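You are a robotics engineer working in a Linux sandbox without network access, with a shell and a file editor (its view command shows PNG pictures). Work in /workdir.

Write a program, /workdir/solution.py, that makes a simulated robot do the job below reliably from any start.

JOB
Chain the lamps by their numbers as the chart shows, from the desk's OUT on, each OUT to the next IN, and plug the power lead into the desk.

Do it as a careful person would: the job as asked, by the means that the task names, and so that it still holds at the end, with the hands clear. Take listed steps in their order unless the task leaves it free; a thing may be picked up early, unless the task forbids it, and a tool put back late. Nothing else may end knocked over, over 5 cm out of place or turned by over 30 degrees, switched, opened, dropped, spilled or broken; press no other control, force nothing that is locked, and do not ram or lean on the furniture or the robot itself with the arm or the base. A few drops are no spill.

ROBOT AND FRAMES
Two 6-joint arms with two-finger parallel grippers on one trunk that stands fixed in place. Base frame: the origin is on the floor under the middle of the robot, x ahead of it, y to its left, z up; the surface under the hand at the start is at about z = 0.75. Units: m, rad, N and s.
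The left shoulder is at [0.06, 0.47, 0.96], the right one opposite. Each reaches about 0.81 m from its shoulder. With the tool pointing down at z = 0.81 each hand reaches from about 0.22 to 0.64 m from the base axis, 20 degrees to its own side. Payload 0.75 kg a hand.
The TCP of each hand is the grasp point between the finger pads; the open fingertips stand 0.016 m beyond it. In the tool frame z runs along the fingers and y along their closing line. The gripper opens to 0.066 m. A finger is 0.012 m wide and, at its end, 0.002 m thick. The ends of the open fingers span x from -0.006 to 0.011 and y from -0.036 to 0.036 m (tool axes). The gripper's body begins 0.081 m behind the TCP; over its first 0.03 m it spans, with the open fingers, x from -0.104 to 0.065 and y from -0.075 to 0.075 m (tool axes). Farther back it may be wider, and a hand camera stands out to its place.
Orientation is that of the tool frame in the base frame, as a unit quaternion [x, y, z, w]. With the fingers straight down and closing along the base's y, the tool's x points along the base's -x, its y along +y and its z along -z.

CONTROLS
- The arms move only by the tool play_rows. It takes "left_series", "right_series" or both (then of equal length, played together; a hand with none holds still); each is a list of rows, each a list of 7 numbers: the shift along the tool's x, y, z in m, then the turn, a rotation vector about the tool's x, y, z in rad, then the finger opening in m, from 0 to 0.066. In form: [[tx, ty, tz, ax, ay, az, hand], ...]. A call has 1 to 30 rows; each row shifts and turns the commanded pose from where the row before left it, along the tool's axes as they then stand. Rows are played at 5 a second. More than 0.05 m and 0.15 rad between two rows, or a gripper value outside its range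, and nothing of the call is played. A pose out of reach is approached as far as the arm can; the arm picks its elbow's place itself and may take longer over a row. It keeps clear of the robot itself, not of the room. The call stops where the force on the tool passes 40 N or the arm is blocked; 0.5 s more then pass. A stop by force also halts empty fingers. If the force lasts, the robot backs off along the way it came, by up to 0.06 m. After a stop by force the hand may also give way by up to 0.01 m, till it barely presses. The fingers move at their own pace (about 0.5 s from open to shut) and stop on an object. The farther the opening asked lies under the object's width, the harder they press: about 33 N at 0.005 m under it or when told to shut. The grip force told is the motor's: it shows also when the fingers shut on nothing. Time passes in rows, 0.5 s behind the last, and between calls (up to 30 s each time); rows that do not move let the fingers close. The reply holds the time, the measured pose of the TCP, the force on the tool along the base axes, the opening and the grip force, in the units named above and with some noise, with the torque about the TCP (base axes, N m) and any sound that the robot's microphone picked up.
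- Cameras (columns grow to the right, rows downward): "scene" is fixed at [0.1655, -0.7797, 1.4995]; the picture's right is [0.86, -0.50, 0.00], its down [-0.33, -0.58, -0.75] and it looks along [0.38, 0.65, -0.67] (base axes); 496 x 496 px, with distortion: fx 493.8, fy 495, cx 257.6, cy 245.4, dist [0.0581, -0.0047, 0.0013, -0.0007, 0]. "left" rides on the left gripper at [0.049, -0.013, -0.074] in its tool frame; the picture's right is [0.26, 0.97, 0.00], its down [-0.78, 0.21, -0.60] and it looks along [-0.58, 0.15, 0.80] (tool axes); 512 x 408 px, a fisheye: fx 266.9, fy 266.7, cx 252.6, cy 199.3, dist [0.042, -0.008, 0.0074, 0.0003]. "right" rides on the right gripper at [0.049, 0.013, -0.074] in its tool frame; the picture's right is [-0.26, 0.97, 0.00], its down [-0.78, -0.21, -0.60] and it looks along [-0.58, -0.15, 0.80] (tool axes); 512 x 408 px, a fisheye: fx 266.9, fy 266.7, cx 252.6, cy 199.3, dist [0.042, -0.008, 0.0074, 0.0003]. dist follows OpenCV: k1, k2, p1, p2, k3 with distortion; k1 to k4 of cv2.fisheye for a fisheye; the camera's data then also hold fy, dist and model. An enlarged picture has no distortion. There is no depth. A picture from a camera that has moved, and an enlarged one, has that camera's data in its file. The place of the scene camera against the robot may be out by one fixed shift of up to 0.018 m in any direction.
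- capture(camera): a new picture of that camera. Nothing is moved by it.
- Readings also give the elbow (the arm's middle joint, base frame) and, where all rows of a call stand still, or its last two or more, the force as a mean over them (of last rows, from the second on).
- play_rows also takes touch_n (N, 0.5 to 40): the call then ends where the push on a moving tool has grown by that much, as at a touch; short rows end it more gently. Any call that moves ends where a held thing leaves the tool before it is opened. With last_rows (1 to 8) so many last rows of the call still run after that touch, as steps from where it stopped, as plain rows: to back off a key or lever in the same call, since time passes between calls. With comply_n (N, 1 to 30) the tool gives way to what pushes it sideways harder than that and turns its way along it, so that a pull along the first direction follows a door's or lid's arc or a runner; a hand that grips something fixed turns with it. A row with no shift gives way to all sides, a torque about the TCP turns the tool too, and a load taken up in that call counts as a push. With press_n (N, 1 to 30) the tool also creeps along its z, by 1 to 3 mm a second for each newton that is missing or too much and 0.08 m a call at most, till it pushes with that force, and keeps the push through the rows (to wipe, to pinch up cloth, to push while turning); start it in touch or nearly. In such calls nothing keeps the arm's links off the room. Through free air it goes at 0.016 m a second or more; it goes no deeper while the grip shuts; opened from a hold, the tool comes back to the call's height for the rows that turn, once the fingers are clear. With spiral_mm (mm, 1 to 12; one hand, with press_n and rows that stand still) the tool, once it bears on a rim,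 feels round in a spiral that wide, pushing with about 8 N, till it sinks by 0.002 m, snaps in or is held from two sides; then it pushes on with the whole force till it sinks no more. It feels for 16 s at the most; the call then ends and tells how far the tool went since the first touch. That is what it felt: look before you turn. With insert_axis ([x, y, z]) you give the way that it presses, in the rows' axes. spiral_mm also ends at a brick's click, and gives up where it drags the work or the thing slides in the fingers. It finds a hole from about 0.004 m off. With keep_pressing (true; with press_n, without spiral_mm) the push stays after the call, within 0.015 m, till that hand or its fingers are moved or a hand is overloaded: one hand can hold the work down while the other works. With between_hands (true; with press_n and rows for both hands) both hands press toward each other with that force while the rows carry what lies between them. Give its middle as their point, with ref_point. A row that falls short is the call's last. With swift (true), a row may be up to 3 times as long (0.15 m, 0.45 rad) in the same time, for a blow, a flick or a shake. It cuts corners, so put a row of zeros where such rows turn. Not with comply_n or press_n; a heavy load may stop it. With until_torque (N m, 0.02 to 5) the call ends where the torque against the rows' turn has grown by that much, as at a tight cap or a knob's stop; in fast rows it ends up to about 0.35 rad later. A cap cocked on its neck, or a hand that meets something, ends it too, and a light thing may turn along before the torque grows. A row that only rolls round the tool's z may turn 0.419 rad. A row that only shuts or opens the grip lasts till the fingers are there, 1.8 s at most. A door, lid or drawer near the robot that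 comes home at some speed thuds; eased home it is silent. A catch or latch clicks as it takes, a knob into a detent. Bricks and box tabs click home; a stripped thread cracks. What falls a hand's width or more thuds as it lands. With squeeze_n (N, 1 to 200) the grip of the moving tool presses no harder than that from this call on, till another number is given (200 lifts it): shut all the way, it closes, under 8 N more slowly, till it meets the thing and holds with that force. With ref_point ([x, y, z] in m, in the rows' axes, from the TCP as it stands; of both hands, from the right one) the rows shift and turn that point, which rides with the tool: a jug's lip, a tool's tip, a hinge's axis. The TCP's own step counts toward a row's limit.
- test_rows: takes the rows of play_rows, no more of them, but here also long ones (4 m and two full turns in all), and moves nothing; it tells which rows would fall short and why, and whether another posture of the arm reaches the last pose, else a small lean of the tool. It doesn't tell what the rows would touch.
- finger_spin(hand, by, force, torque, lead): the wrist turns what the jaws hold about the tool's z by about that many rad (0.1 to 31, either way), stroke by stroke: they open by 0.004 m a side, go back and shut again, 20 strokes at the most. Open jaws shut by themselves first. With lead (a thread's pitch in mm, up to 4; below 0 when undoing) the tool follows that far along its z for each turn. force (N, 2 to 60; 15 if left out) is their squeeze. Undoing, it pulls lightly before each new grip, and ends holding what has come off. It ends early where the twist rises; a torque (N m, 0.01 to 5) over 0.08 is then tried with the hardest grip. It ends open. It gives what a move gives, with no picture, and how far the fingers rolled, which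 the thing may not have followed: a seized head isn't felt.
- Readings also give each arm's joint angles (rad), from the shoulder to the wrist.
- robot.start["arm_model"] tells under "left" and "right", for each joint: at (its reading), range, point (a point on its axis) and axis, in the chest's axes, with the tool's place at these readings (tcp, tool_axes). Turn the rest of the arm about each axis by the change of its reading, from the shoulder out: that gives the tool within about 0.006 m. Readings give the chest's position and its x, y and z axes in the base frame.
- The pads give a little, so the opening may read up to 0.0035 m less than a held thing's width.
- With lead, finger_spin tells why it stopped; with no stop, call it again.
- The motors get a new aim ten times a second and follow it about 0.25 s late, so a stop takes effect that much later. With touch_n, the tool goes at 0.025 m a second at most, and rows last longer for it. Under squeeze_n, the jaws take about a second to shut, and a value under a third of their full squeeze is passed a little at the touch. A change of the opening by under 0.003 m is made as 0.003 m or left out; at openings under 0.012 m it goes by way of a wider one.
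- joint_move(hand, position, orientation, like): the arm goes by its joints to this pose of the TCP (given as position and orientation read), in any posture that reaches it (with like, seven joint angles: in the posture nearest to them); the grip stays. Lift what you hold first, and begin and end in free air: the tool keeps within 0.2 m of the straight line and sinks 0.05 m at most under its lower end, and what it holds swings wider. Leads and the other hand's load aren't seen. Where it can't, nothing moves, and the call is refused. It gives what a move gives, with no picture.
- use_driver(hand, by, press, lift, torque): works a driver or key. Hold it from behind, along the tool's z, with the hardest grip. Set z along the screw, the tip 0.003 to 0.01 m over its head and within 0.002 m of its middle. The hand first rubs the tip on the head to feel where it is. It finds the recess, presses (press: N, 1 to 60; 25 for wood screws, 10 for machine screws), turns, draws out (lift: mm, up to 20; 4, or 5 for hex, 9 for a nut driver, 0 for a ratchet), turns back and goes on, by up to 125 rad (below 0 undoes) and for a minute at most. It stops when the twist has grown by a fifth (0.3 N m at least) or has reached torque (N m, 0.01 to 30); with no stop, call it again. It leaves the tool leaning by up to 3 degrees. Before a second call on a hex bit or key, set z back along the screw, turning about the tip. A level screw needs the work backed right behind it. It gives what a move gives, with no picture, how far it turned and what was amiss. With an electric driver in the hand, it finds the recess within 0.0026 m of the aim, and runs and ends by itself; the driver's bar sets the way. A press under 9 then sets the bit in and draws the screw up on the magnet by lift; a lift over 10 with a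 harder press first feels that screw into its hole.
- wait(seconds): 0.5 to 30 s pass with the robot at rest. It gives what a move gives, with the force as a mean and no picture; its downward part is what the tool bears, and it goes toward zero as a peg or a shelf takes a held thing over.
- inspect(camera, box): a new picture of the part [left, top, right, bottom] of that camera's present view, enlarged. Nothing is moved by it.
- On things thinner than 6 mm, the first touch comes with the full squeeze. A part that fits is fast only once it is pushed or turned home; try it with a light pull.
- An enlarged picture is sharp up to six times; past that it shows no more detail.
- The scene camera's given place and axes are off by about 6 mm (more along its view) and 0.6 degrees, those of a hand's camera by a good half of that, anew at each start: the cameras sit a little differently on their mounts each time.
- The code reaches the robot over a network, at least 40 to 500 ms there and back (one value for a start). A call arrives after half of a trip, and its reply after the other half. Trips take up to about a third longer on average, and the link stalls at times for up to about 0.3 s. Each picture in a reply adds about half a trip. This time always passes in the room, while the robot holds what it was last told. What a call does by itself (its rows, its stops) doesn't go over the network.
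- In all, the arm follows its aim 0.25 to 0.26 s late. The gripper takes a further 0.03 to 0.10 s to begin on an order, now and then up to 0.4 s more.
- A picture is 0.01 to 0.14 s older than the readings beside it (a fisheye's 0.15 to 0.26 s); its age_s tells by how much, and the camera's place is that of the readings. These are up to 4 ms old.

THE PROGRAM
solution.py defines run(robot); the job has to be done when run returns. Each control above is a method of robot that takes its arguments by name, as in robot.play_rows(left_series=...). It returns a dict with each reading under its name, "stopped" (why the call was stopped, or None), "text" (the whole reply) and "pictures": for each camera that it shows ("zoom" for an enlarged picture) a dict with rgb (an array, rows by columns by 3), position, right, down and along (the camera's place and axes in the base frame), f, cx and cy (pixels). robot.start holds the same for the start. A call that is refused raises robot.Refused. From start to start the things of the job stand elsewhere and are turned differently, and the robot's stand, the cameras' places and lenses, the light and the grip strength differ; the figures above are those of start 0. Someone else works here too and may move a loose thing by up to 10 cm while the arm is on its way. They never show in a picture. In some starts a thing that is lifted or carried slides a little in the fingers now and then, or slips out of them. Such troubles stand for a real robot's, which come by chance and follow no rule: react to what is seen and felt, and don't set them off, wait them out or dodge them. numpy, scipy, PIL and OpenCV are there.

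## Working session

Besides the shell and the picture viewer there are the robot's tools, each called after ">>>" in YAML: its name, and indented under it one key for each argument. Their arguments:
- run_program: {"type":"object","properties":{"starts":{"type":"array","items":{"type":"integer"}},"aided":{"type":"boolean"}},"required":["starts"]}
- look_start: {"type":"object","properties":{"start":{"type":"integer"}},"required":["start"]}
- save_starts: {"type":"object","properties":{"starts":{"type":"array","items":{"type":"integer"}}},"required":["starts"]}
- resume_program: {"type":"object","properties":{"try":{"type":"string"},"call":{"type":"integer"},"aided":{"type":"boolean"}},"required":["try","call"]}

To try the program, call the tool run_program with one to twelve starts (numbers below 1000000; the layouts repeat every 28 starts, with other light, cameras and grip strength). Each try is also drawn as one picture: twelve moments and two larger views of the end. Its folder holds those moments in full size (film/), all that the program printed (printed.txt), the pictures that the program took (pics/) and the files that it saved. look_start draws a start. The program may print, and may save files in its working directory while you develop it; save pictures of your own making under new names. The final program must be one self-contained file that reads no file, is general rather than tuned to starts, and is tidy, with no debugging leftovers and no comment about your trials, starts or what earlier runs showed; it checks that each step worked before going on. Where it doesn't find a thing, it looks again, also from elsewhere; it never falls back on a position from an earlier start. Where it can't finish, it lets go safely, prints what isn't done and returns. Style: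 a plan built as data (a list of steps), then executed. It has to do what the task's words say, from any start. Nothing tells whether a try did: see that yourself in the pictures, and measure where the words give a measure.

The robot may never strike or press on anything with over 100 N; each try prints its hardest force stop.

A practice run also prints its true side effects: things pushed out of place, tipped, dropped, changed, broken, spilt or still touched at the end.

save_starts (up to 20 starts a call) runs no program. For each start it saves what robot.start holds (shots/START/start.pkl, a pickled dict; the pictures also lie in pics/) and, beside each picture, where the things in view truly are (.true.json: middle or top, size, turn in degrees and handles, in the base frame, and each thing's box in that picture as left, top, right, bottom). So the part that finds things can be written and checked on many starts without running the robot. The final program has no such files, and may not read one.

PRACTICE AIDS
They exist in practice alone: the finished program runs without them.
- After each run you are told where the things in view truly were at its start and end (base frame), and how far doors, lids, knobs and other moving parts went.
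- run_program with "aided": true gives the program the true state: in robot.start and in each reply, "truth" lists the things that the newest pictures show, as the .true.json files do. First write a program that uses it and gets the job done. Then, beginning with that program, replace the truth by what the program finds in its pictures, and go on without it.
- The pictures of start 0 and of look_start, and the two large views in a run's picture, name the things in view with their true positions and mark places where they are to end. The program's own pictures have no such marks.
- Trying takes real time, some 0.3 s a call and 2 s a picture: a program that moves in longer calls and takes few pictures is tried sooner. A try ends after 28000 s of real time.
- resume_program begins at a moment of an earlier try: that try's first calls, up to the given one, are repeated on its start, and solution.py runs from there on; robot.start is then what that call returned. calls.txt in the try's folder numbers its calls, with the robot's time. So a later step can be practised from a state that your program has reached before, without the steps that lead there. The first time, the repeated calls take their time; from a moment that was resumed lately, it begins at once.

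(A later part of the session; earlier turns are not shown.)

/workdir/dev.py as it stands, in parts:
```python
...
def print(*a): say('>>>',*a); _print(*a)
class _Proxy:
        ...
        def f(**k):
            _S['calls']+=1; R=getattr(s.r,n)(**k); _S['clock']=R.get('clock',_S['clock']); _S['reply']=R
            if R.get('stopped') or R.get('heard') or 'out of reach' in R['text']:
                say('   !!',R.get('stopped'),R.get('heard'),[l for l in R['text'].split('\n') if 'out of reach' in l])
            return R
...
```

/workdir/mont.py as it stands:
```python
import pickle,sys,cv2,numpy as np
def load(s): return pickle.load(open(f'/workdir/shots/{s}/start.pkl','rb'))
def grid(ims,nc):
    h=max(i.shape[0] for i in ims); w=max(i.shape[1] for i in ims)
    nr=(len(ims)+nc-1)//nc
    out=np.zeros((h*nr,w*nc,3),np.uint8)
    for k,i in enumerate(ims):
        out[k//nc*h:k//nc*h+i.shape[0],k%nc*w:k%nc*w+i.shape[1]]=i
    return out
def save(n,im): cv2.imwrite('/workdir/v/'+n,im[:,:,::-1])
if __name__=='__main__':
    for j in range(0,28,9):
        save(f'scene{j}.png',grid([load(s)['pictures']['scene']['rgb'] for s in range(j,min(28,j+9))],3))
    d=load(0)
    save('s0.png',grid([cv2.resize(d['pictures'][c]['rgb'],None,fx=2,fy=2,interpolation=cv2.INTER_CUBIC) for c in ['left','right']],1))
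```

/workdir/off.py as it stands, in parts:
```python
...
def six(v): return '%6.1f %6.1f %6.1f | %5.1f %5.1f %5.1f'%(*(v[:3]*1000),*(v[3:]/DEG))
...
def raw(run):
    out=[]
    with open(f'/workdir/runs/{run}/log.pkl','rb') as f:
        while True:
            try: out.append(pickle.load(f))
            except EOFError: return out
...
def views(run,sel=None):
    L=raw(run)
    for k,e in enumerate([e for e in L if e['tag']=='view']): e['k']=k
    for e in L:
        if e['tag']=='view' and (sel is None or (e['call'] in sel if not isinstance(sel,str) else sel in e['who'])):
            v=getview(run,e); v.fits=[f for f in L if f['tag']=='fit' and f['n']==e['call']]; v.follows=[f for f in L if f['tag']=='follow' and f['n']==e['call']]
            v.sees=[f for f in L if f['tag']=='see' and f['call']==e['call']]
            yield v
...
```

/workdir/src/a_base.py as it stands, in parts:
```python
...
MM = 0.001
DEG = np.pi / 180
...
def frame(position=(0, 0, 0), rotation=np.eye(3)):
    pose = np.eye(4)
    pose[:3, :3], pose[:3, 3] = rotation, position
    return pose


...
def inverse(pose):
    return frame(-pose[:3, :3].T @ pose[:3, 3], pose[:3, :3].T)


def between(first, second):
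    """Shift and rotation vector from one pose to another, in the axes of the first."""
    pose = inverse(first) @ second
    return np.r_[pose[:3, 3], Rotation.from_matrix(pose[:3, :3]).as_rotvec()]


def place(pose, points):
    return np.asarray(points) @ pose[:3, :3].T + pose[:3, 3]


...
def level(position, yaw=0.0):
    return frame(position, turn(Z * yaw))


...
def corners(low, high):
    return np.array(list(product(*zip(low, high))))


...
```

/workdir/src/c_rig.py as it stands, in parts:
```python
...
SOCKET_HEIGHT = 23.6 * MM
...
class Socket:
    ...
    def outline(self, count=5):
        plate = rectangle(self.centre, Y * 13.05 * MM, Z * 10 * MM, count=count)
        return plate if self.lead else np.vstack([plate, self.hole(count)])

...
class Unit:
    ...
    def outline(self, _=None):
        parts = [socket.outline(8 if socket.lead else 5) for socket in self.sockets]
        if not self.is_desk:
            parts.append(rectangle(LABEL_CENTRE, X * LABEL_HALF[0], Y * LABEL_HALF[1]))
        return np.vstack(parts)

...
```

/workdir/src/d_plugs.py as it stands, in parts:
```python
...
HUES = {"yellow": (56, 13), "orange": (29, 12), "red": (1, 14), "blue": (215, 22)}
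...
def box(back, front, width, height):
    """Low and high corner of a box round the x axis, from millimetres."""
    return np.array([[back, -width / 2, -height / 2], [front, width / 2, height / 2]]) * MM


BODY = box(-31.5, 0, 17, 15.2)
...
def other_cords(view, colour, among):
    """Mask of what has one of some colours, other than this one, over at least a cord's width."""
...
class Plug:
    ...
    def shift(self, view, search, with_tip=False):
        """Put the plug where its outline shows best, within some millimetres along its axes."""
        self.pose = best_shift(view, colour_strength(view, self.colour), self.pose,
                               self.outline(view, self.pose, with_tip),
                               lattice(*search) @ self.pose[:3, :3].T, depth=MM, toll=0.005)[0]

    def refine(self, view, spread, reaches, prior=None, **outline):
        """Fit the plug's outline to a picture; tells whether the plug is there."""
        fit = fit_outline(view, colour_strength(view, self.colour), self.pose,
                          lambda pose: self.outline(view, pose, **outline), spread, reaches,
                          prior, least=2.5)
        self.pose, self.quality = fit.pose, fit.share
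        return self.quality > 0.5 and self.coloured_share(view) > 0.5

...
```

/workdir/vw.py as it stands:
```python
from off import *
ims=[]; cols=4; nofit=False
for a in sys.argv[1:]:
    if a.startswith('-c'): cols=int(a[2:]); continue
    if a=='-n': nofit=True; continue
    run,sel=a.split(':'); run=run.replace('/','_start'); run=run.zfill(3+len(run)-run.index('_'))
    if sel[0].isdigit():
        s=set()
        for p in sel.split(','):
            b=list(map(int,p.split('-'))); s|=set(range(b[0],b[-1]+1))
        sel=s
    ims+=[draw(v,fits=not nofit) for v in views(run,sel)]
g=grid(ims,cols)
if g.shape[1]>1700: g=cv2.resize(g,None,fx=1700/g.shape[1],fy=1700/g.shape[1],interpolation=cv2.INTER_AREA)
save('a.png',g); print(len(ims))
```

```bash
cd /workdir && cat > e16.py <<'E'
from off import *
import re
# on-axis depth of a seated plug
for run in sys.argv[1:]:
    out=[]
    for v in views(run,'is_home'):
        if 'look_at' not in v.who or not v.follows or not v.follows[-1]['ok']: continue
        fo=v.follows[-1]; U=v.fits[-1]['pose']
        loc=place(inverse(U),fo['pose'][:3,3])
        if abs(loc[0])>.02 : continue
        off=min((28,-28,35,-35),key=lambda o:abs(o*MM-loc[1]))*MM
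        S=U@frame((0,off,SOCKET_HEIGHT))
        v.blocked|=other_cords(v,fo['colour'],HUES)
        p=Plug(fo['colour'],S); p.shift(v,(8,0,0))
        ok=p.refine(v,np.r_[5*MM,.3*MM,.1*MM,[.5*DEG,.2*DEG,DEG]],(1.5,1,.6))
        print(run[-1],v.n,fo['colour'][:3],'free',six(between(S,fo['pose'])),'axis',six(between(S,p.pose)),'q %.2f %.2f'%(fo['q'],p.quality),ok)
E
python3 e16.py 018_start8 018_start5 018_start6 018_start0
```

```text
8 89 yel free   -1.7   -0.0    1.6 |  -1.9   2.6  -0.0 axis   -0.1    0.2    0.0 |  -0.7   0.0  -1.0 q 0.99 0.86 True
8 125 yel free   -1.8   -0.1    1.9 |  -1.7   2.8  -0.2 axis    0.1    0.1    0.0 |  -0.6   0.0  -1.2 q 0.97 0.81 True
8 159 red free   -1.6    0.1    1.1 |  -1.3   2.3  -0.9 axis   -0.0    0.3    0.0 |  -0.3   0.0  -1.5 q 0.97 0.90 True
8 196 red free   -2.1    0.2    1.6 |   1.6   3.2  -0.5 axis   -0.2    0.0    0.0 |   0.6   0.0   0.4 q 0.99 0.88 True
8 289 whi free   -2.1    0.2    6.2 |  -0.6  -3.0   0.0 axis   -0.1   -0.0    0.1 |   1.3   0.1   0.8 q 0.85 0.97 True
8 320 whi free   -0.7   -0.1    0.5 |  -0.5   2.5  -0.1 axis    0.0   -0.1    0.0 |   0.2   0.0   0.2 q 1.00 0.99 True
8 358 blu free   -0.8   -0.1    0.7 |   0.4   1.3   0.0 axis   -0.0   -0.1    0.0 |   0.6   0.0   0.4 q 0.97 0.94 True
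8 394 blu free   -0.6    0.1    0.5 |   1.3   2.5  -0.7 axis    0.1    0.1    0.0 |   0.9   0.1  -0.2 q 0.97 0.94 True
8 430 ora free   -2.1    0.2    2.5 |   2.2   3.4   0.2 axis    0.4   -0.0    0.0 |   0.6   0.0   1.5 q 1.00 0.67 True
5 157 yel free   -1.9    0.1    2.4 |  -1.3   3.2  -0.0 axis    0.4    0.1    0.0 |  -0.6   0.0  -1.5 q 1.00 0.79 True
5 192 yel free   -1.6    0.1    2.1 |  -1.3   2.9  -0.0 axis    0.4    0.2    0.0 |  -0.6   0.0  -1.4 q 1.00 0.81 True
5 226 red free   -1.3    0.1    1.5 |   0.5   2.7  -0.2 axis    0.3    0.0    0.1 |   1.0   0.1   0.8 q 0.97 0.93 True
5 281 red free   -1.2    0.1    1.3 |   2.0   3.0  -0.4 axis    0.3   -0.1    0.0 |   0.5   0.0   0.5 q 1.00 0.81 True
5 325 whi free   -1.3    0.4    5.4 |  -1.4  -4.3  -5.1 axis    3.1    0.5   -0.0 |  -0.3  -0.0  -2.1 q 0.81 0.52 True
5 367 whi free   -1.6    0.2    5.7 |  -2.2  -2.8  -0.1 axis    0.0   -0.1    0.1 |   0.6   0.1   0.6 q 0.88 0.94 True
5 402 blu free   -1.0   -0.1    0.8 |   1.1   2.4  -0.1 axis   -0.1   -0.1    0.0 |   0.6   0.0   0.5 q 0.94 0.92 True
5 437 blu free   -0.6    0.0    0.6 |   2.4   2.4  -0.5 axis    0.2   -0.1    0.0 |   0.9   0.0  -0.1 q 0.97 0.92 True
5 494 ora free   -1.7    0.2    2.0 |   2.0   2.4  -0.6 axis    0.4   -0.0    0.0 |   0.5   0.0   0.8 q 0.99 0.75 True
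5 751 ora free   -1.5    0.3    1.8 |   1.5   2.0   0.3 axis    0.3    0.2    0.0 |   0.7   0.0   1.1 q 0.99 0.89 True
5 753 ora free   -1.4    0.3    1.8 |   1.5   1.9   0.3 axis    0.3    0.2    0.0 |   0.5   0.0   1.1 q 0.97 0.78 True
5 755 ora free   -1.7    0.2    1.8 |   1.8   2.1  -0.2 axis    0.1    0.1    0.0 |   0.7   0.0   0.8 q 1.00 0.71 True
5 757 blu free   -0.9    0.5    0.5 |   3.0   1.9  -1.7 axis   -0.2    0.3    0.0 |   1.1   0.0  -1.4 q 0.97 0.93 True
5 759 blu free   -0.9   -0.1    0.7 |   1.3   2.0   0.3 axis   -0.1   -0.1    0.1 |   0.9   0.1   0.7 q 0.97 0.96 True
5 761 whi free   -1.1   -0.1    0.7 |   0.2   2.4   0.4 axis   -0.2   -0.1    0.1 |   0.8   0.1   0.9 q 1.00 0.99 True
5 763 whi free    1.4    0.0    1.8 |  -3.9   0.5  -4.3 axis    3.1    0.6    0.0 |  -0.6  -0.0  -2.3 q 0.77 0.66 True
5 765 red free   -1.8    0.4    0.8 |   1.1   0.5   0.4 axis   -1.1    0.4    0.1 |   1.0   0.0   0.6 q 0.99 1.00 True
5 767 red free   -2.9   -0.4    1.3 |   0.9   1.6   5.9 axis   -1.6   -0.8    0.0 |  -0.3   0.0   2.1 q 0.99 0.42 False
5 769 red free   -2.9   -0.4    1.5 |   1.2   1.2   5.7 axis   -1.8   -1.0    0.0 |   0.1   0.0   0.1 q 1.00 0.32 False
5 771 red free   -3.0   -0.4    1.4 |   1.6   2.5   6.4 axis   -1.5   -0.8    0.0 |   0.1   0.0   2.2 q 0.96 0.33 False
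5 795 red free   -1.4   -0.0    1.3 |   1.1   2.6   1.9 axis   -0.0   -0.1    0.1 |   0.9   0.1   2.6 q 0.96 0.92 True
5 798 yel free   -1.7    0.2    2.1 |  -1.1   2.3  -0.6 axis    0.1    0.2    0.1 |  -0.8   0.0  -1.7 q 1.00 0.89 True
5 800 yel free   -1.7    0.0    2.3 |  -1.5   2.8   0.2 axis    0.3    0.1    0.0 |  -0.6   0.0  -1.2 q 1.00 0.72 True
5 834 bla free    0.1   -0.4    3.8 |   2.5  -3.4  -0.9 axis   -0.1    0.2   -0.0 |   0.2  -0.0   0.2 q 0.90 0.97 True
6 88 yel free   -1.8    0.2    2.0 |  -0.7   1.7  -1.2 axis    0.1    0.3    0.1 |  -0.6   0.0  -2.1 q 0.99 0.92 True
6 123 yel free   -1.7    0.1    2.1 |  -0.7   2.2   0.2 axis    0.3    0.2    0.1 |  -0.7   0.0  -1.0 q 1.00 0.93 True
6 157 red free   -1.1    0.3    1.2 |  -1.0   2.4  -0.5 axis    0.1    0.3    0.1 |  -1.0   0.1  -1.3 q 0.99 0.97 True
6 262 red free   -1.2    0.7    0.9 |   2.7   2.0  -2.5 axis   -0.1    0.5   -0.0 |   0.6   0.0  -1.9 q 1.00 0.82 True
6 307 whi free   -1.1    0.0    1.0 |   0.8   2.5  -0.2 axis   -0.0   -0.0    0.1 |   0.9   0.0   0.4 q 1.00 0.97 True
6 341 whi free   -0.2    0.3    0.2 |  -0.3   1.0   0.2 axis    0.0    0.3    0.0 |  -0.4   0.0   0.0 q 1.00 1.00 True
6 384 blu free   -1.0    0.1    0.8 |   1.0   2.4  -0.1 axis    0.1    0.0    0.0 |   0.7   0.0   0.3 q 0.97 0.96 True
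6 417 blu free   -0.6   -0.1    0.6 |   1.4   2.3  -0.4 axis    0.1   -0.0    0.0 |   0.8   0.1   0.3 q 0.97 0.93 True
6 453 ora free   -1.9    0.3    2.2 |   2.8   2.7  -0.3 axis    0.4   -0.0    0.0 |   0.6   0.0   0.8 q 0.96 0.67 True
6 490 ora free   -1.6    0.2    1.6 |   2.9   2.4  -0.6 axis    0.2   -0.0    0.0 |   0.7   0.0   0.4 q 1.00 0.72 True
6 492 ora free   -1.6    0.3    1.7 |   2.8   2.6  -0.4 axis    0.3   -0.0    0.0 |   0.6   0.0   0.6 q 1.00 0.72 True
6 494 ora free   -2.0    0.3    2.3 |   2.6   2.9  -0.4 axis    0.3    0.0    0.0 |   0.6   0.0   0.8 q 0.99 0.69 True
6 496 blu free   -0.9    0.1    0.8 |   1.4   2.0  -0.6 axis   -0.0    0.1    0.0 |   0.9   0.0  -0.1 q 0.93 0.94 True
6 498 blu free   -1.2    0.2    0.9 |   1.0   2.7   0.3 axis    0.0    0.0    0.0 |   0.6   0.0   0.6 q 0.97 0.93 True
6 501 whi free    0.6    0.1    3.4 |  -0.5  -4.6   0.0 axis    2.9    0.3    0.0 |  -0.3   0.0   0.4 q 0.93 0.85 True
6 504 whi free   -0.3    0.1    4.2 |  -0.4  -2.6  -0.6 axis   -0.2    0.1    0.1 |   1.2   0.0   0.1 q 0.89 0.96 True
6 506 red free   -2.0    1.0    1.6 |   3.3   2.5  -3.4 axis    5.9    0.5   -0.0 |  -0.1  -0.0  -1.4 q 0.97 0.47 False
6 509 red free   -2.9   -0.8    2.1 |  -3.6   3.0   3.3 axis    6.2   -0.2    0.0 |   0.2  -0.0   1.6 q 0.96 0.49 False
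6 511 red free   -2.8   -0.3    1.8 |  -0.0   5.0   3.3 axis    5.5   -0.2    0.0 |   0.2   0.0   1.7 q 0.99 0.56 True
6 513 red free   -2.3   -0.5    1.7 |  -0.7   2.0   3.6 axis   -0.9   -0.3    0.0 |  -0.6   0.0   2.6 q 0.99 0.94 True
6 537 red free   -0.9   -0.3    0.9 |  -1.4   1.0  -0.1 axis   -0.2   -0.2    0.1 |  -1.1   0.0  -0.5 q 1.00 0.99 True
6 539 yel free   -1.5   -0.1    1.9 |  -1.1   1.3   0.4 axis    0.1    0.0    0.0 |  -0.8   0.0  -0.6 q 1.00 0.92 True
6 541 yel free   -2.1   -0.7    1.9 |  -1.0   1.8   3.9 axis    6.6   -0.1    0.0 |  -0.1  -0.0   2.1 q 1.00 0.44 False
6 575 bla free    0.1    0.1   -0.4 |  -1.7   0.8  -0.1 axis   -0.2    0.1    0.0 |  -0.9   0.0  -0.1 q 0.94 0.93 True
0 86 yel free   -2.0    0.1    2.2 |  -1.8   3.0  -0.2 axis    0.3    0.2    0.0 |  -0.7   0.0  -1.6 q 1.00 0.74 True
0 120 yel free   -1.6    0.0    1.9 |  -1.1   2.6   0.1 axis    0.2    0.1    0.0 |  -0.8   0.0  -1.1 q 1.00 0.90 True
0 156 red free   -1.2    0.2    1.2 |  -1.8   2.2  -0.7 axis   -0.0    0.3    0.1 |  -1.0   0.0  -1.3 q 0.99 0.96 True
0 193 red free   -1.2    0.0    1.4 |   1.7   2.5  -0.3 axis    0.3   -0.2    0.0 |   0.7   0.0   0.7 q 1.00 0.96 True
0 234 whi free   -1.1   -0.1    0.6 |   0.8   1.0   0.3 axis   -0.5   -0.2    0.1 |   0.8   0.0   0.7 q 1.00 1.00 True
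0 265 whi free   -0.3   -0.1    0.1 |  -0.1   1.1  -0.1 axis   -0.1   -0.1    0.0 |   0.1   0.0   0.1 q 1.00 1.00 True
0 300 blu free   -0.9   -0.1    0.8 |   1.0   1.9  -0.6 axis   -0.0   -0.0    0.1 |   0.9   0.0   0.4 q 0.94 0.93 True
0 335 blu free   -0.8    0.2    0.7 |   2.6   2.2  -0.6 axis    0.1    0.0    0.0 |   0.9   0.0  -0.2 q 0.96 0.89 True
0 370 ora free   -1.8    0.3    2.2 |   2.4   2.3  -0.3 axis    0.4   -0.1    0.0 |   0.6   0.0   1.0 q 1.00 0.74 True
0 411 ora free   -1.5    0.4    1.9 |   3.4   1.6  -0.2 axis    0.4    0.1    0.0 |   0.8   0.0   0.8 q 1.00 0.72 True
0 413 ora free   -1.5    0.4    1.7 |   3.5   1.9  -0.2 axis    0.3    0.1    0.0 |   0.8   0.0   0.7 q 1.00 0.71 True
0 415 ora free   -1.9    0.3    2.1 |   2.1   2.5  -0.3 axis    0.4   -0.0    0.0 |   0.6   0.0   0.9 q 1.00 0.78 True
0 417 blu free   -1.1    0.4    0.8 |   2.7   1.9  -1.8 axis   -0.1    0.2   -0.0 |   0.6   0.0  -1.4 q 0.97 0.76 True
0 419 blu free   -0.7   -0.1    0.6 |   1.1   1.5   0.1 axis   -0.1   -0.1    0.1 |   0.8   0.1   0.7 q 0.94 0.92 True
0 421 whi free   -0.2   -0.1    0.2 |  -0.0   0.1   0.1 axis   -0.1   -0.1    0.0 |   0.1   0.0   0.2 q 0.99 0.99 True
0 423 whi free   -1.1    0.4    0.5 |   0.8   0.6  -2.4 axis    3.1    0.2    0.0 |   0.4   0.0  -1.9 q 1.00 0.74 True
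0 425 red free   -1.4    0.3    1.4 |   1.8   1.6  -1.7 axis   -0.0    0.1    0.0 |   0.7   0.0  -0.9 q 1.00 0.96 True
0 428 red free   -1.2    0.0    1.1 |  -1.7   2.0   0.5 axis   -0.2    0.1    0.1 |  -1.0   0.0  -0.2 q 1.00 0.97 True
0 430 yel free   -1.7    0.0    2.0 |  -1.0   2.2  -0.2 axis    0.3    0.1    0.0 |  -0.8   0.0  -1.4 q 1.00 0.89 True
0 432 yel free   -1.8    0.0    2.1 |  -1.7   2.7  -0.1 axis    0.2    0.1    0.0 |  -0.7   0.0  -1.4 q 1.00 0.81 True
0 468 bla free   -0.3    0.3   -0.1 |  -2.1   1.0  -1.7 axis   -0.3    0.2    0.0 |  -1.2   0.0  -1.8 q 0.94 0.96 True
```

```bash
cd /workdir && python3 vw.py 18/5:767-771,795 18/6:509-513,537 -c4; awk '$1>=765 && $1<=796' runs/018_start5/trace.txt | cut -c1-150
```

```text
8
 765   926 HOME lamp 2's IN   -1.8    0.4    0.8 |   1.1   0.5   0.4 unit  457.1 -253.6  750.0 |   0.0   0.0   0.4
 779   940   see False kin [ 8.9 -0.   0.5] vis [ 8.7  1.  -0.2] seat    0.1    0.4   -0.8 |   0.3  -0.0   1.6 q 0.87
 780   943   press 8 [ 9.8  0.1 -0.9] F [-15.2 -10.1  -1. ] lag [ 28.9 -15.1   8.7]
 781   944   press 10 [10.6  0.4 -0.8] F [-10.5  -0.2  -1.2] lag [ 35.7 -21.5   9.1]
 782   945   press 12 [10.9  0.6 -1. ] F [-21.6 -10.5   0.4] lag [ 42.8 -26.6  10.7]
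 783   946   press 14 [10.9  0.8 -1. ] F [-20.1  -4.9   0.6] lag [ 49.6 -32.   11.8]
 784   948   press 16 [11.   0.9 -1.1] F [-24.1  -8.6   0.1] lag [ 56.  -37.3  13.2]
 785   949   press 19 [11.1  1.  -1. ] F [-28.3 -14.3   0.7] lag [ 58.6 -35.8  16.5]
 786   950   press 22 [11.6  2.8 -0.9] F [-21.2  -4.4  -1.4] lag [ 61.2 -36.6  19.9]
 787   951   press 25 [12.3  4.1  0.6] F [-26.8 -11.9  -2.3] lag [ 59.9 -29.4  23. ]
 788   952   press 28 [13.2  6.1  2.3] F [-30.3 -17.6  -3.2] lag [ 59.4 -25.   27. ]
 790   954   see False kin [12.6  5.2  0.9] vis [11.7  3.8 -0.5] seat   -0.7   -0.8   -1.1 |   0.1   2.4  -2.5 q 0.92
 793   960 NOT HOME lamp 1's OUT   -3.0   -0.4    1.4 |   1.6   2.5   6.4 unit  459.2    2.4  750.0 |   0.0   0.0   3.0
 795   961 HOME lamp 1's OUT   -1.4   -0.0    1.3 |   1.1   2.6   1.9 unit  455.2    2.1  750.0 |   0.0   0.0   0.8
```

View /workdir/v/a.png

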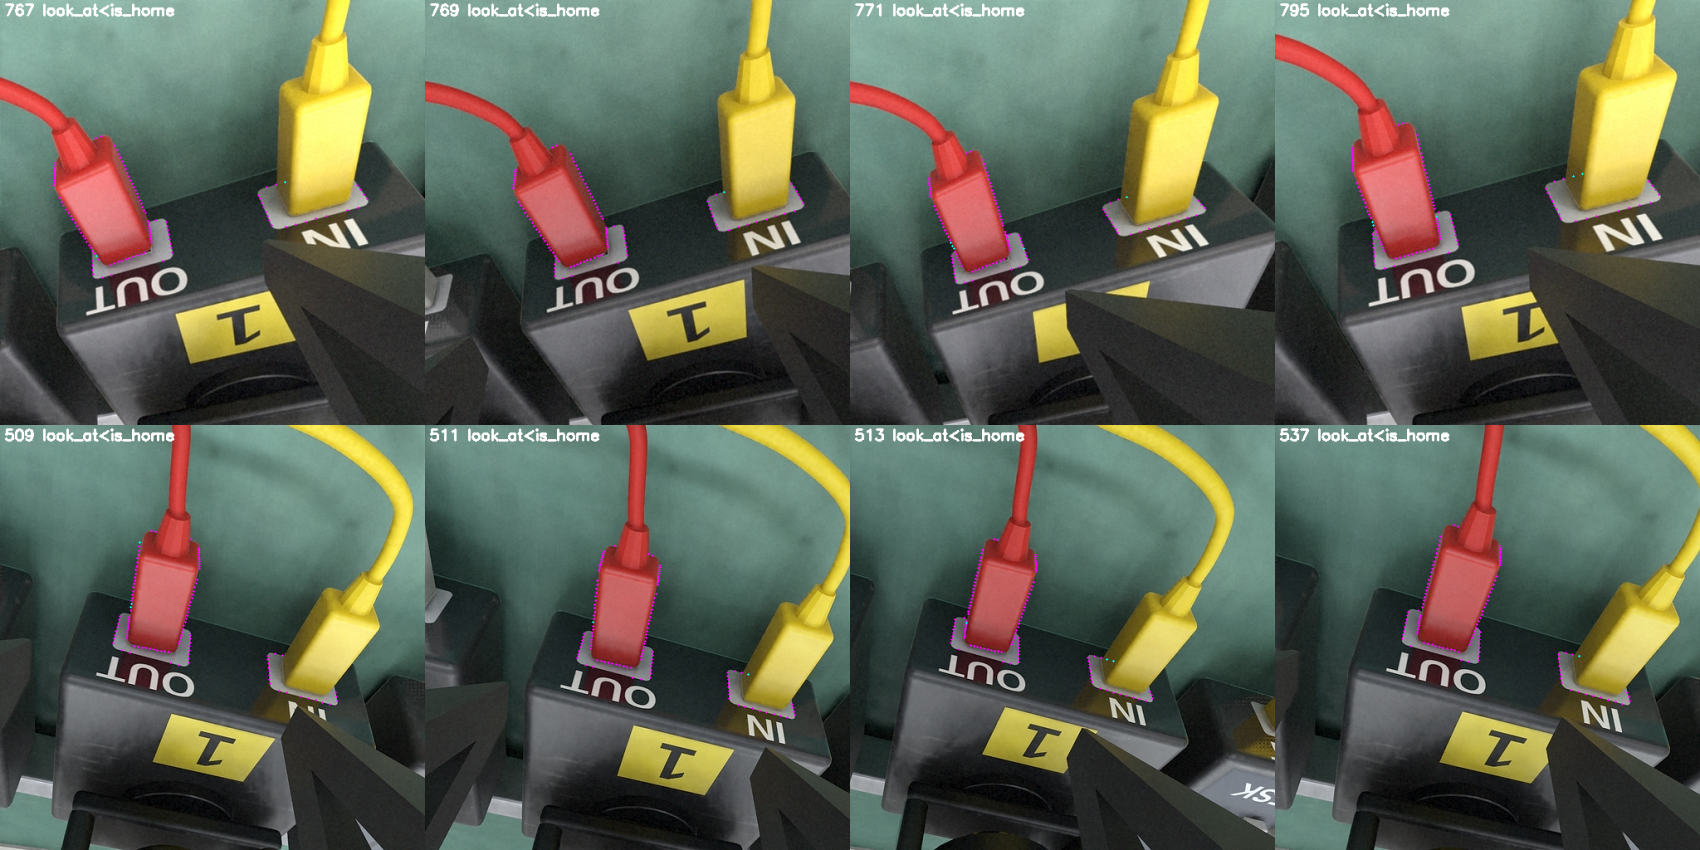

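```bash
cd /workdir && cat > e16.py <<'E'
from off import *
import re
for run in sys.argv[1:]:
    L=raw(run); out=[]
    for e in L:
        if e['tag']!='view' or e['who']!='look_at<is_home': continue
        fo=[f for f in L if f['tag']=='follow' and f['n']==e['call']]; fi=[f for f in L if f['tag']=='fit' and f['n']==e['call']]
        if not fo or not fo[-1]['ok']: continue
        fo=fo[-1]; U=fi[-1]['pose']
        loc=place(inverse(U),fo['pose'][:3,3])
        if abs(loc[0])>.02 : continue
        off=min((28,-28,35,-35),key=lambda o:abs(o*MM-loc[1]))*MM
        S=U@frame((0,off,SOCKET_HEIGHT)); E=place(inverse(S),e['pose'][:3,3]); r=[]
        for p in (np.array([BODY[0,0],0,BODY[0,2]]),np.array([0,0,BODY[1,2]])):
            P=place(inverse(S)@fo['pose'],p); Q=E+(P-E)*(p[2]-E[2])/(P[2]-E[2]); r.append((Q[0]-p[0])*1e3)
        out.append('%d%s %.1f/%.1f'%(e['call'],fo['colour'][:3],*r))
    print(run,'  '.join(out))
E
python3 e16.py 018_start{0,1,4,5,6,8} 017_start{0,1,4,8}
```

```text
018_start0 86yel -0.4/0.4  120yel -0.4/0.3  156red -0.4/0.1  193red -0.1/0.3  234whi -0.6/-0.4  265whi -0.1/-0.0  300blu -0.2/0.0  335blu -0.1/0.1  370ora -0.3/0.4  411ora -0.3/0.3  413ora -0.2/0.3  415ora -0.3/0.3  417blu -0.3/-0.1  419blu -0.2/-0.0  421whi -0.1/-0.1  423whi -0.7/-0.6  425red -0.4/0.0  428red -0.5/-0.0  430yel -0.4/0.3  432yel -0.5/0.3  468bla -0.2/-0.3
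018_start1 88yel -0.4/0.4  133yel -0.6/0.2  182red 0.0/0.2  237red -0.1/0.3  365whi 1.6/3.0  405whi -0.2/-0.0  440blu -0.8/-0.5  475blu 0.0/0.1  511ora -0.5/0.2  548ora -0.2/0.4  550ora -0.2/0.4  552ora -0.5/0.2  554blu -0.2/-0.1  556blu -0.7/-0.4  558whi -0.4/-0.3  560whi -0.6/-0.2  562red -0.9/-0.5  565red -0.4/-0.1  567yel -0.7/-0.0  569yel -0.4/0.3  602bla 1.0/3.0
018_start4 88yel -0.3/0.4  119yel -0.4/0.4  151red -0.1/0.2  188red -0.2/0.1  238whi 0.7/2.9  270whi 0.8/0.4  304blu -0.3/0.0  337blu -0.1/0.2  375ora -0.4/0.3  647ora -0.2/0.4  649ora -0.3/0.4  651ora -0.6/0.0  653blu -0.4/-0.2  655blu -0.3/-0.0  657whi 0.2/0.0  659whi 0.9/2.9  661red -0.6/-0.1  664red -0.4/0.0  666yel -0.4/0.3  668yel -0.3/0.4  702bla 1.8/3.2
018_start5 157yel -0.4/0.5  192yel -0.4/0.4  226red -0.2/0.4  281red -0.1/0.3  325whi 1.0/2.9  367whi 0.8/3.0  402blu -0.3/-0.0  437blu 0.1/0.2  494ora -0.3/0.4  751ora -0.3/0.4  753ora -0.3/0.3  755ora -0.6/0.1  757blu -0.4/-0.2  759blu -0.2/-0.0  761whi -0.3/-0.1  763whi 2.4/3.1  765red -1.3/-1.0  767red -1.9/-1.6  769red -2.0/-1.6  771red -1.9/-1.6  795red -0.4/0.1  798yel -0.6/0.2  800yel -0.6/0.3  834bla 1.5/2.6
018_start6 88yel -0.5/0.2  123yel -0.3/0.4  157red -0.2/0.2  262red -0.4/-0.2  307whi -0.2/0.1  341whi 0.0/0.1  384blu 0.0/0.2  417blu 0.0/0.2  453ora -0.3/0.4  490ora -0.3/0.2  492ora -0.3/0.2  494ora -0.4/0.3  496blu -0.2/0.1  498blu -0.0/0.1  501whi 1.8/2.9  504whi 1.5/3.0  506red -0.8/-0.4  509red -1.4/-0.8  511red -1.3/-0.8  513red -1.3/-0.9  537red -0.5/-0.1  539yel -0.4/0.2  541yel -0.8/-0.2  575bla -0.0/-0.2
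018_start8 89yel -0.6/0.0  125yel -0.5/0.1  159red -0.2/-0.0  196red -0.7/-0.2  289whi 0.8/3.1  320whi -0.0/0.0  358blu -0.2/0.0  394blu 0.1/0.2  430ora -0.4/0.4
017_start0 
017_start1 
017_start4 
017_start8 
```

```bash
cd /workdir && cat > e16.py <<'E'
from off import *
import re
for run in sys.argv[1:]:
    out=[]
    for v in views(run,'look_at<is_home'):
        if not v.follows or not v.follows[-1]['ok']: continue
        fo=v.follows[-1]; U=v.fits[-1]['pose']
        loc=place(inverse(U),fo['pose'][:3,3])
        if abs(loc[0])>.02 : continue
        off=min((28,-28,35,-35),key=lambda o:abs(o*MM-loc[1]))*MM
        S=U@frame((0,off,SOCKET_HEIGHT))
        v.blocked|=other_cords(v,fo['colour'],HUES)
        v.blocked|=v.outline(place(S,corners(*box(-9,0,28,24))))
        l=between(S,fo['pose'])
        p=Plug(fo['colour'],S@level((0,0,0),l[5]))
        p.shift(v,(8,0,0))
        ok=p.refine(v,np.r_[5*MM,.5*MM,.1*MM,[DEG,.2*DEG,3*DEG]],(2,1,.6))
        out.append('%d%s %.1f%s'%(v.n,fo['colour'][:3],between(S,p.pose)[0]*1e3,'' if p.quality>.75 and ok else '(q%.2f %s)'%(p.quality,ok)))
    print(run,'  '.join(out))
E
python3 e16.py 018_start{0,1,4,5,6,8}
```

```text
018_start0 86yel -0.4  120yel -0.5  156red -0.3  193red -0.0  234whi -0.6  265whi -0.0  300blu -0.2  335blu -0.1  370ora -0.2  411ora -0.7  413ora -0.3  415ora -0.2  417blu -0.3  419blu -0.2  421whi -0.2  423whi -0.8  425red -0.5  428red -0.5  430yel -0.5  432yel -0.4  468bla -0.3
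018_start1 88yel -0.3  133yel -0.6  182red -0.2  237red -0.0  365whi -1.3  405whi -0.1  440blu -0.7  475blu 0.1  511ora -0.4  548ora -0.1  550ora -0.1  552ora -0.5  554blu -0.2  556blu -0.7  558whi -0.4  560whi -1.4  562red -1.3  565red -0.6  567yel -0.8  569yel -0.4  602bla -0.4
018_start4 88yel -0.1  119yel -0.4  151red -0.1  188red -0.2  238whi -0.2  270whi 0.7  304blu -0.2  337blu -0.0  375ora -0.4  647ora -0.2  649ora -0.2  651ora -0.6  653blu -0.4  655blu -0.2  657whi 0.1  659whi -0.4  661red -0.7  664red -0.5  666yel -0.4  668yel -0.1  702bla 0.0
018_start5 157yel -0.4  192yel -0.3  226red -0.2  281red -0.1  325whi -1.2  367whi -0.1  402blu -0.2  437blu 0.1  494ora -0.2  751ora -0.3  753ora -0.4  755ora -0.6  757blu -0.4  759blu -0.2  761whi -0.2  763whi -1.7  765red -1.4  767red -2.1  769red -2.2  771red -2.2  795red -0.5  798yel -0.6  800yel -0.6  834bla 0.2
018_start6 88yel -0.5  123yel -0.3  157red -0.2  262red -0.5  307whi -0.2  341whi 0.0  384blu -0.0  417blu 0.1  453ora -0.2  490ora -0.4  492ora -0.3  494ora -0.2  496blu -0.2  498blu -0.1  501whi -0.2  504whi -0.7  506red -1.3  509red -2.3  511red -2.5  513red -1.4  537red -0.5  539yel -0.5  541yel -0.9  575bla -0.1
018_start8 89yel -0.6  125yel -0.6  159red -0.8  196red -0.6  289whi -0.2  320whi -0.0  358blu -0.3  394blu 0.1  430ora -0.2
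```

```bash
cd /workdir && for f in 8 10 12; do echo "press $f"; grep -h " press $f " runs/018_start*/trace.txt | sed 's/.*press [0-9]* \[ *//' | awk '{print $1}' | sort -n | tr '\n' ' '; echo; done; grep -h -B1 "press 1[02] " runs/018_start*/trace.txt | grep snap
```

```text
press 8
-1.8 0.5 1.5 1.8 1.8 1.9 2. 2.1 2.1 2.4 2.5 2.7 2.8 3. 3. 3.2 3.2 3.3 3.3 3.4 3.4 3.5 3.5 3.5 3.6 3.8 3.8 3.8 3.8 3.9 4. 4. 4. 4. 4. 4.1 4.2 4.2 4.3 4.3 4.3 4.3 4.4 4.4 4.4 4.4 4.4 4.4 4.5 4.6 4.6 4.6 4.7 4.7 4.7 4.9 4.9 5. 5.1 5.1 5.1 5.1 5.1 5.2 5.2 5.2 5.2 5.3 5.3 5.3 5.4 5.6 5.8 5.9 5.9 5.9 6. 6. 6.3 6.3 6.4 6.7 7.4 9.3 9.8 12.5 
press 10
-1.3 2.2 2.3 2.7 2.8 2.9 3. 3. 3. 3.3 3.8 4.1 4.3 4.5 4.6 4.6 4.6 4.7 4.7 4.8 4.8 4.9 4.9 4.9 5. 5.1 5.2 5.3 5.3 5.3 5.4 5.4 5.4 5.5 5.6 5.6 5.6 5.6 5.6 5.6 5.7 5.7 5.8 5.8 5.8 5.9 5.9 5.9 6. 6. 6. 6. 6.1 6.1 6.1 6.4 6.5 6.5 6.5 6.5 6.6 6.6 6.6 6.7 6.7 6.7 6.8 6.8 6.9 6.9 7. 7.1 7.3 7.3 7.5 7.6 7.7 7.8 8.1 8.2 8.6 9.2 10.3 10.6 12.5 12.7 
press 12
-1.3 3.2 3.2 3.3 3.5 3.5 4.1 4.2 4.5 4.5 4.9 5.1 5.2 5.2 5.3 5.5 5.5 5.7 5.8 5.9 6.1 6.1 6.1 6.2 6.2 6.2 6.2 6.2 6.2 6.3 6.3 6.4 6.4 6.4 6.4 6.5 6.5 6.5 6.6 6.6 6.7 6.7 6.8 6.8 6.9 6.9 7.1 7.1 7.2 7.2 7.2 7.2 7.2 7.2 7.2 7.3 7.5 7.6 7.6 7.6 7.7 7.8 7.9 7.9 8. 8.1 8.1 8.2 8.5 8.6 9.2 9.4 9.5 9.7 10.5 10.5 10.9 10.9 11.2 11.2 11.3 12.1 12.4 12.6 14.9 17.9 
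 259   319    !! None snap []
 113   146    !! None snap []
 335   370    !! None snap []
 314   324    !! None snap []
```

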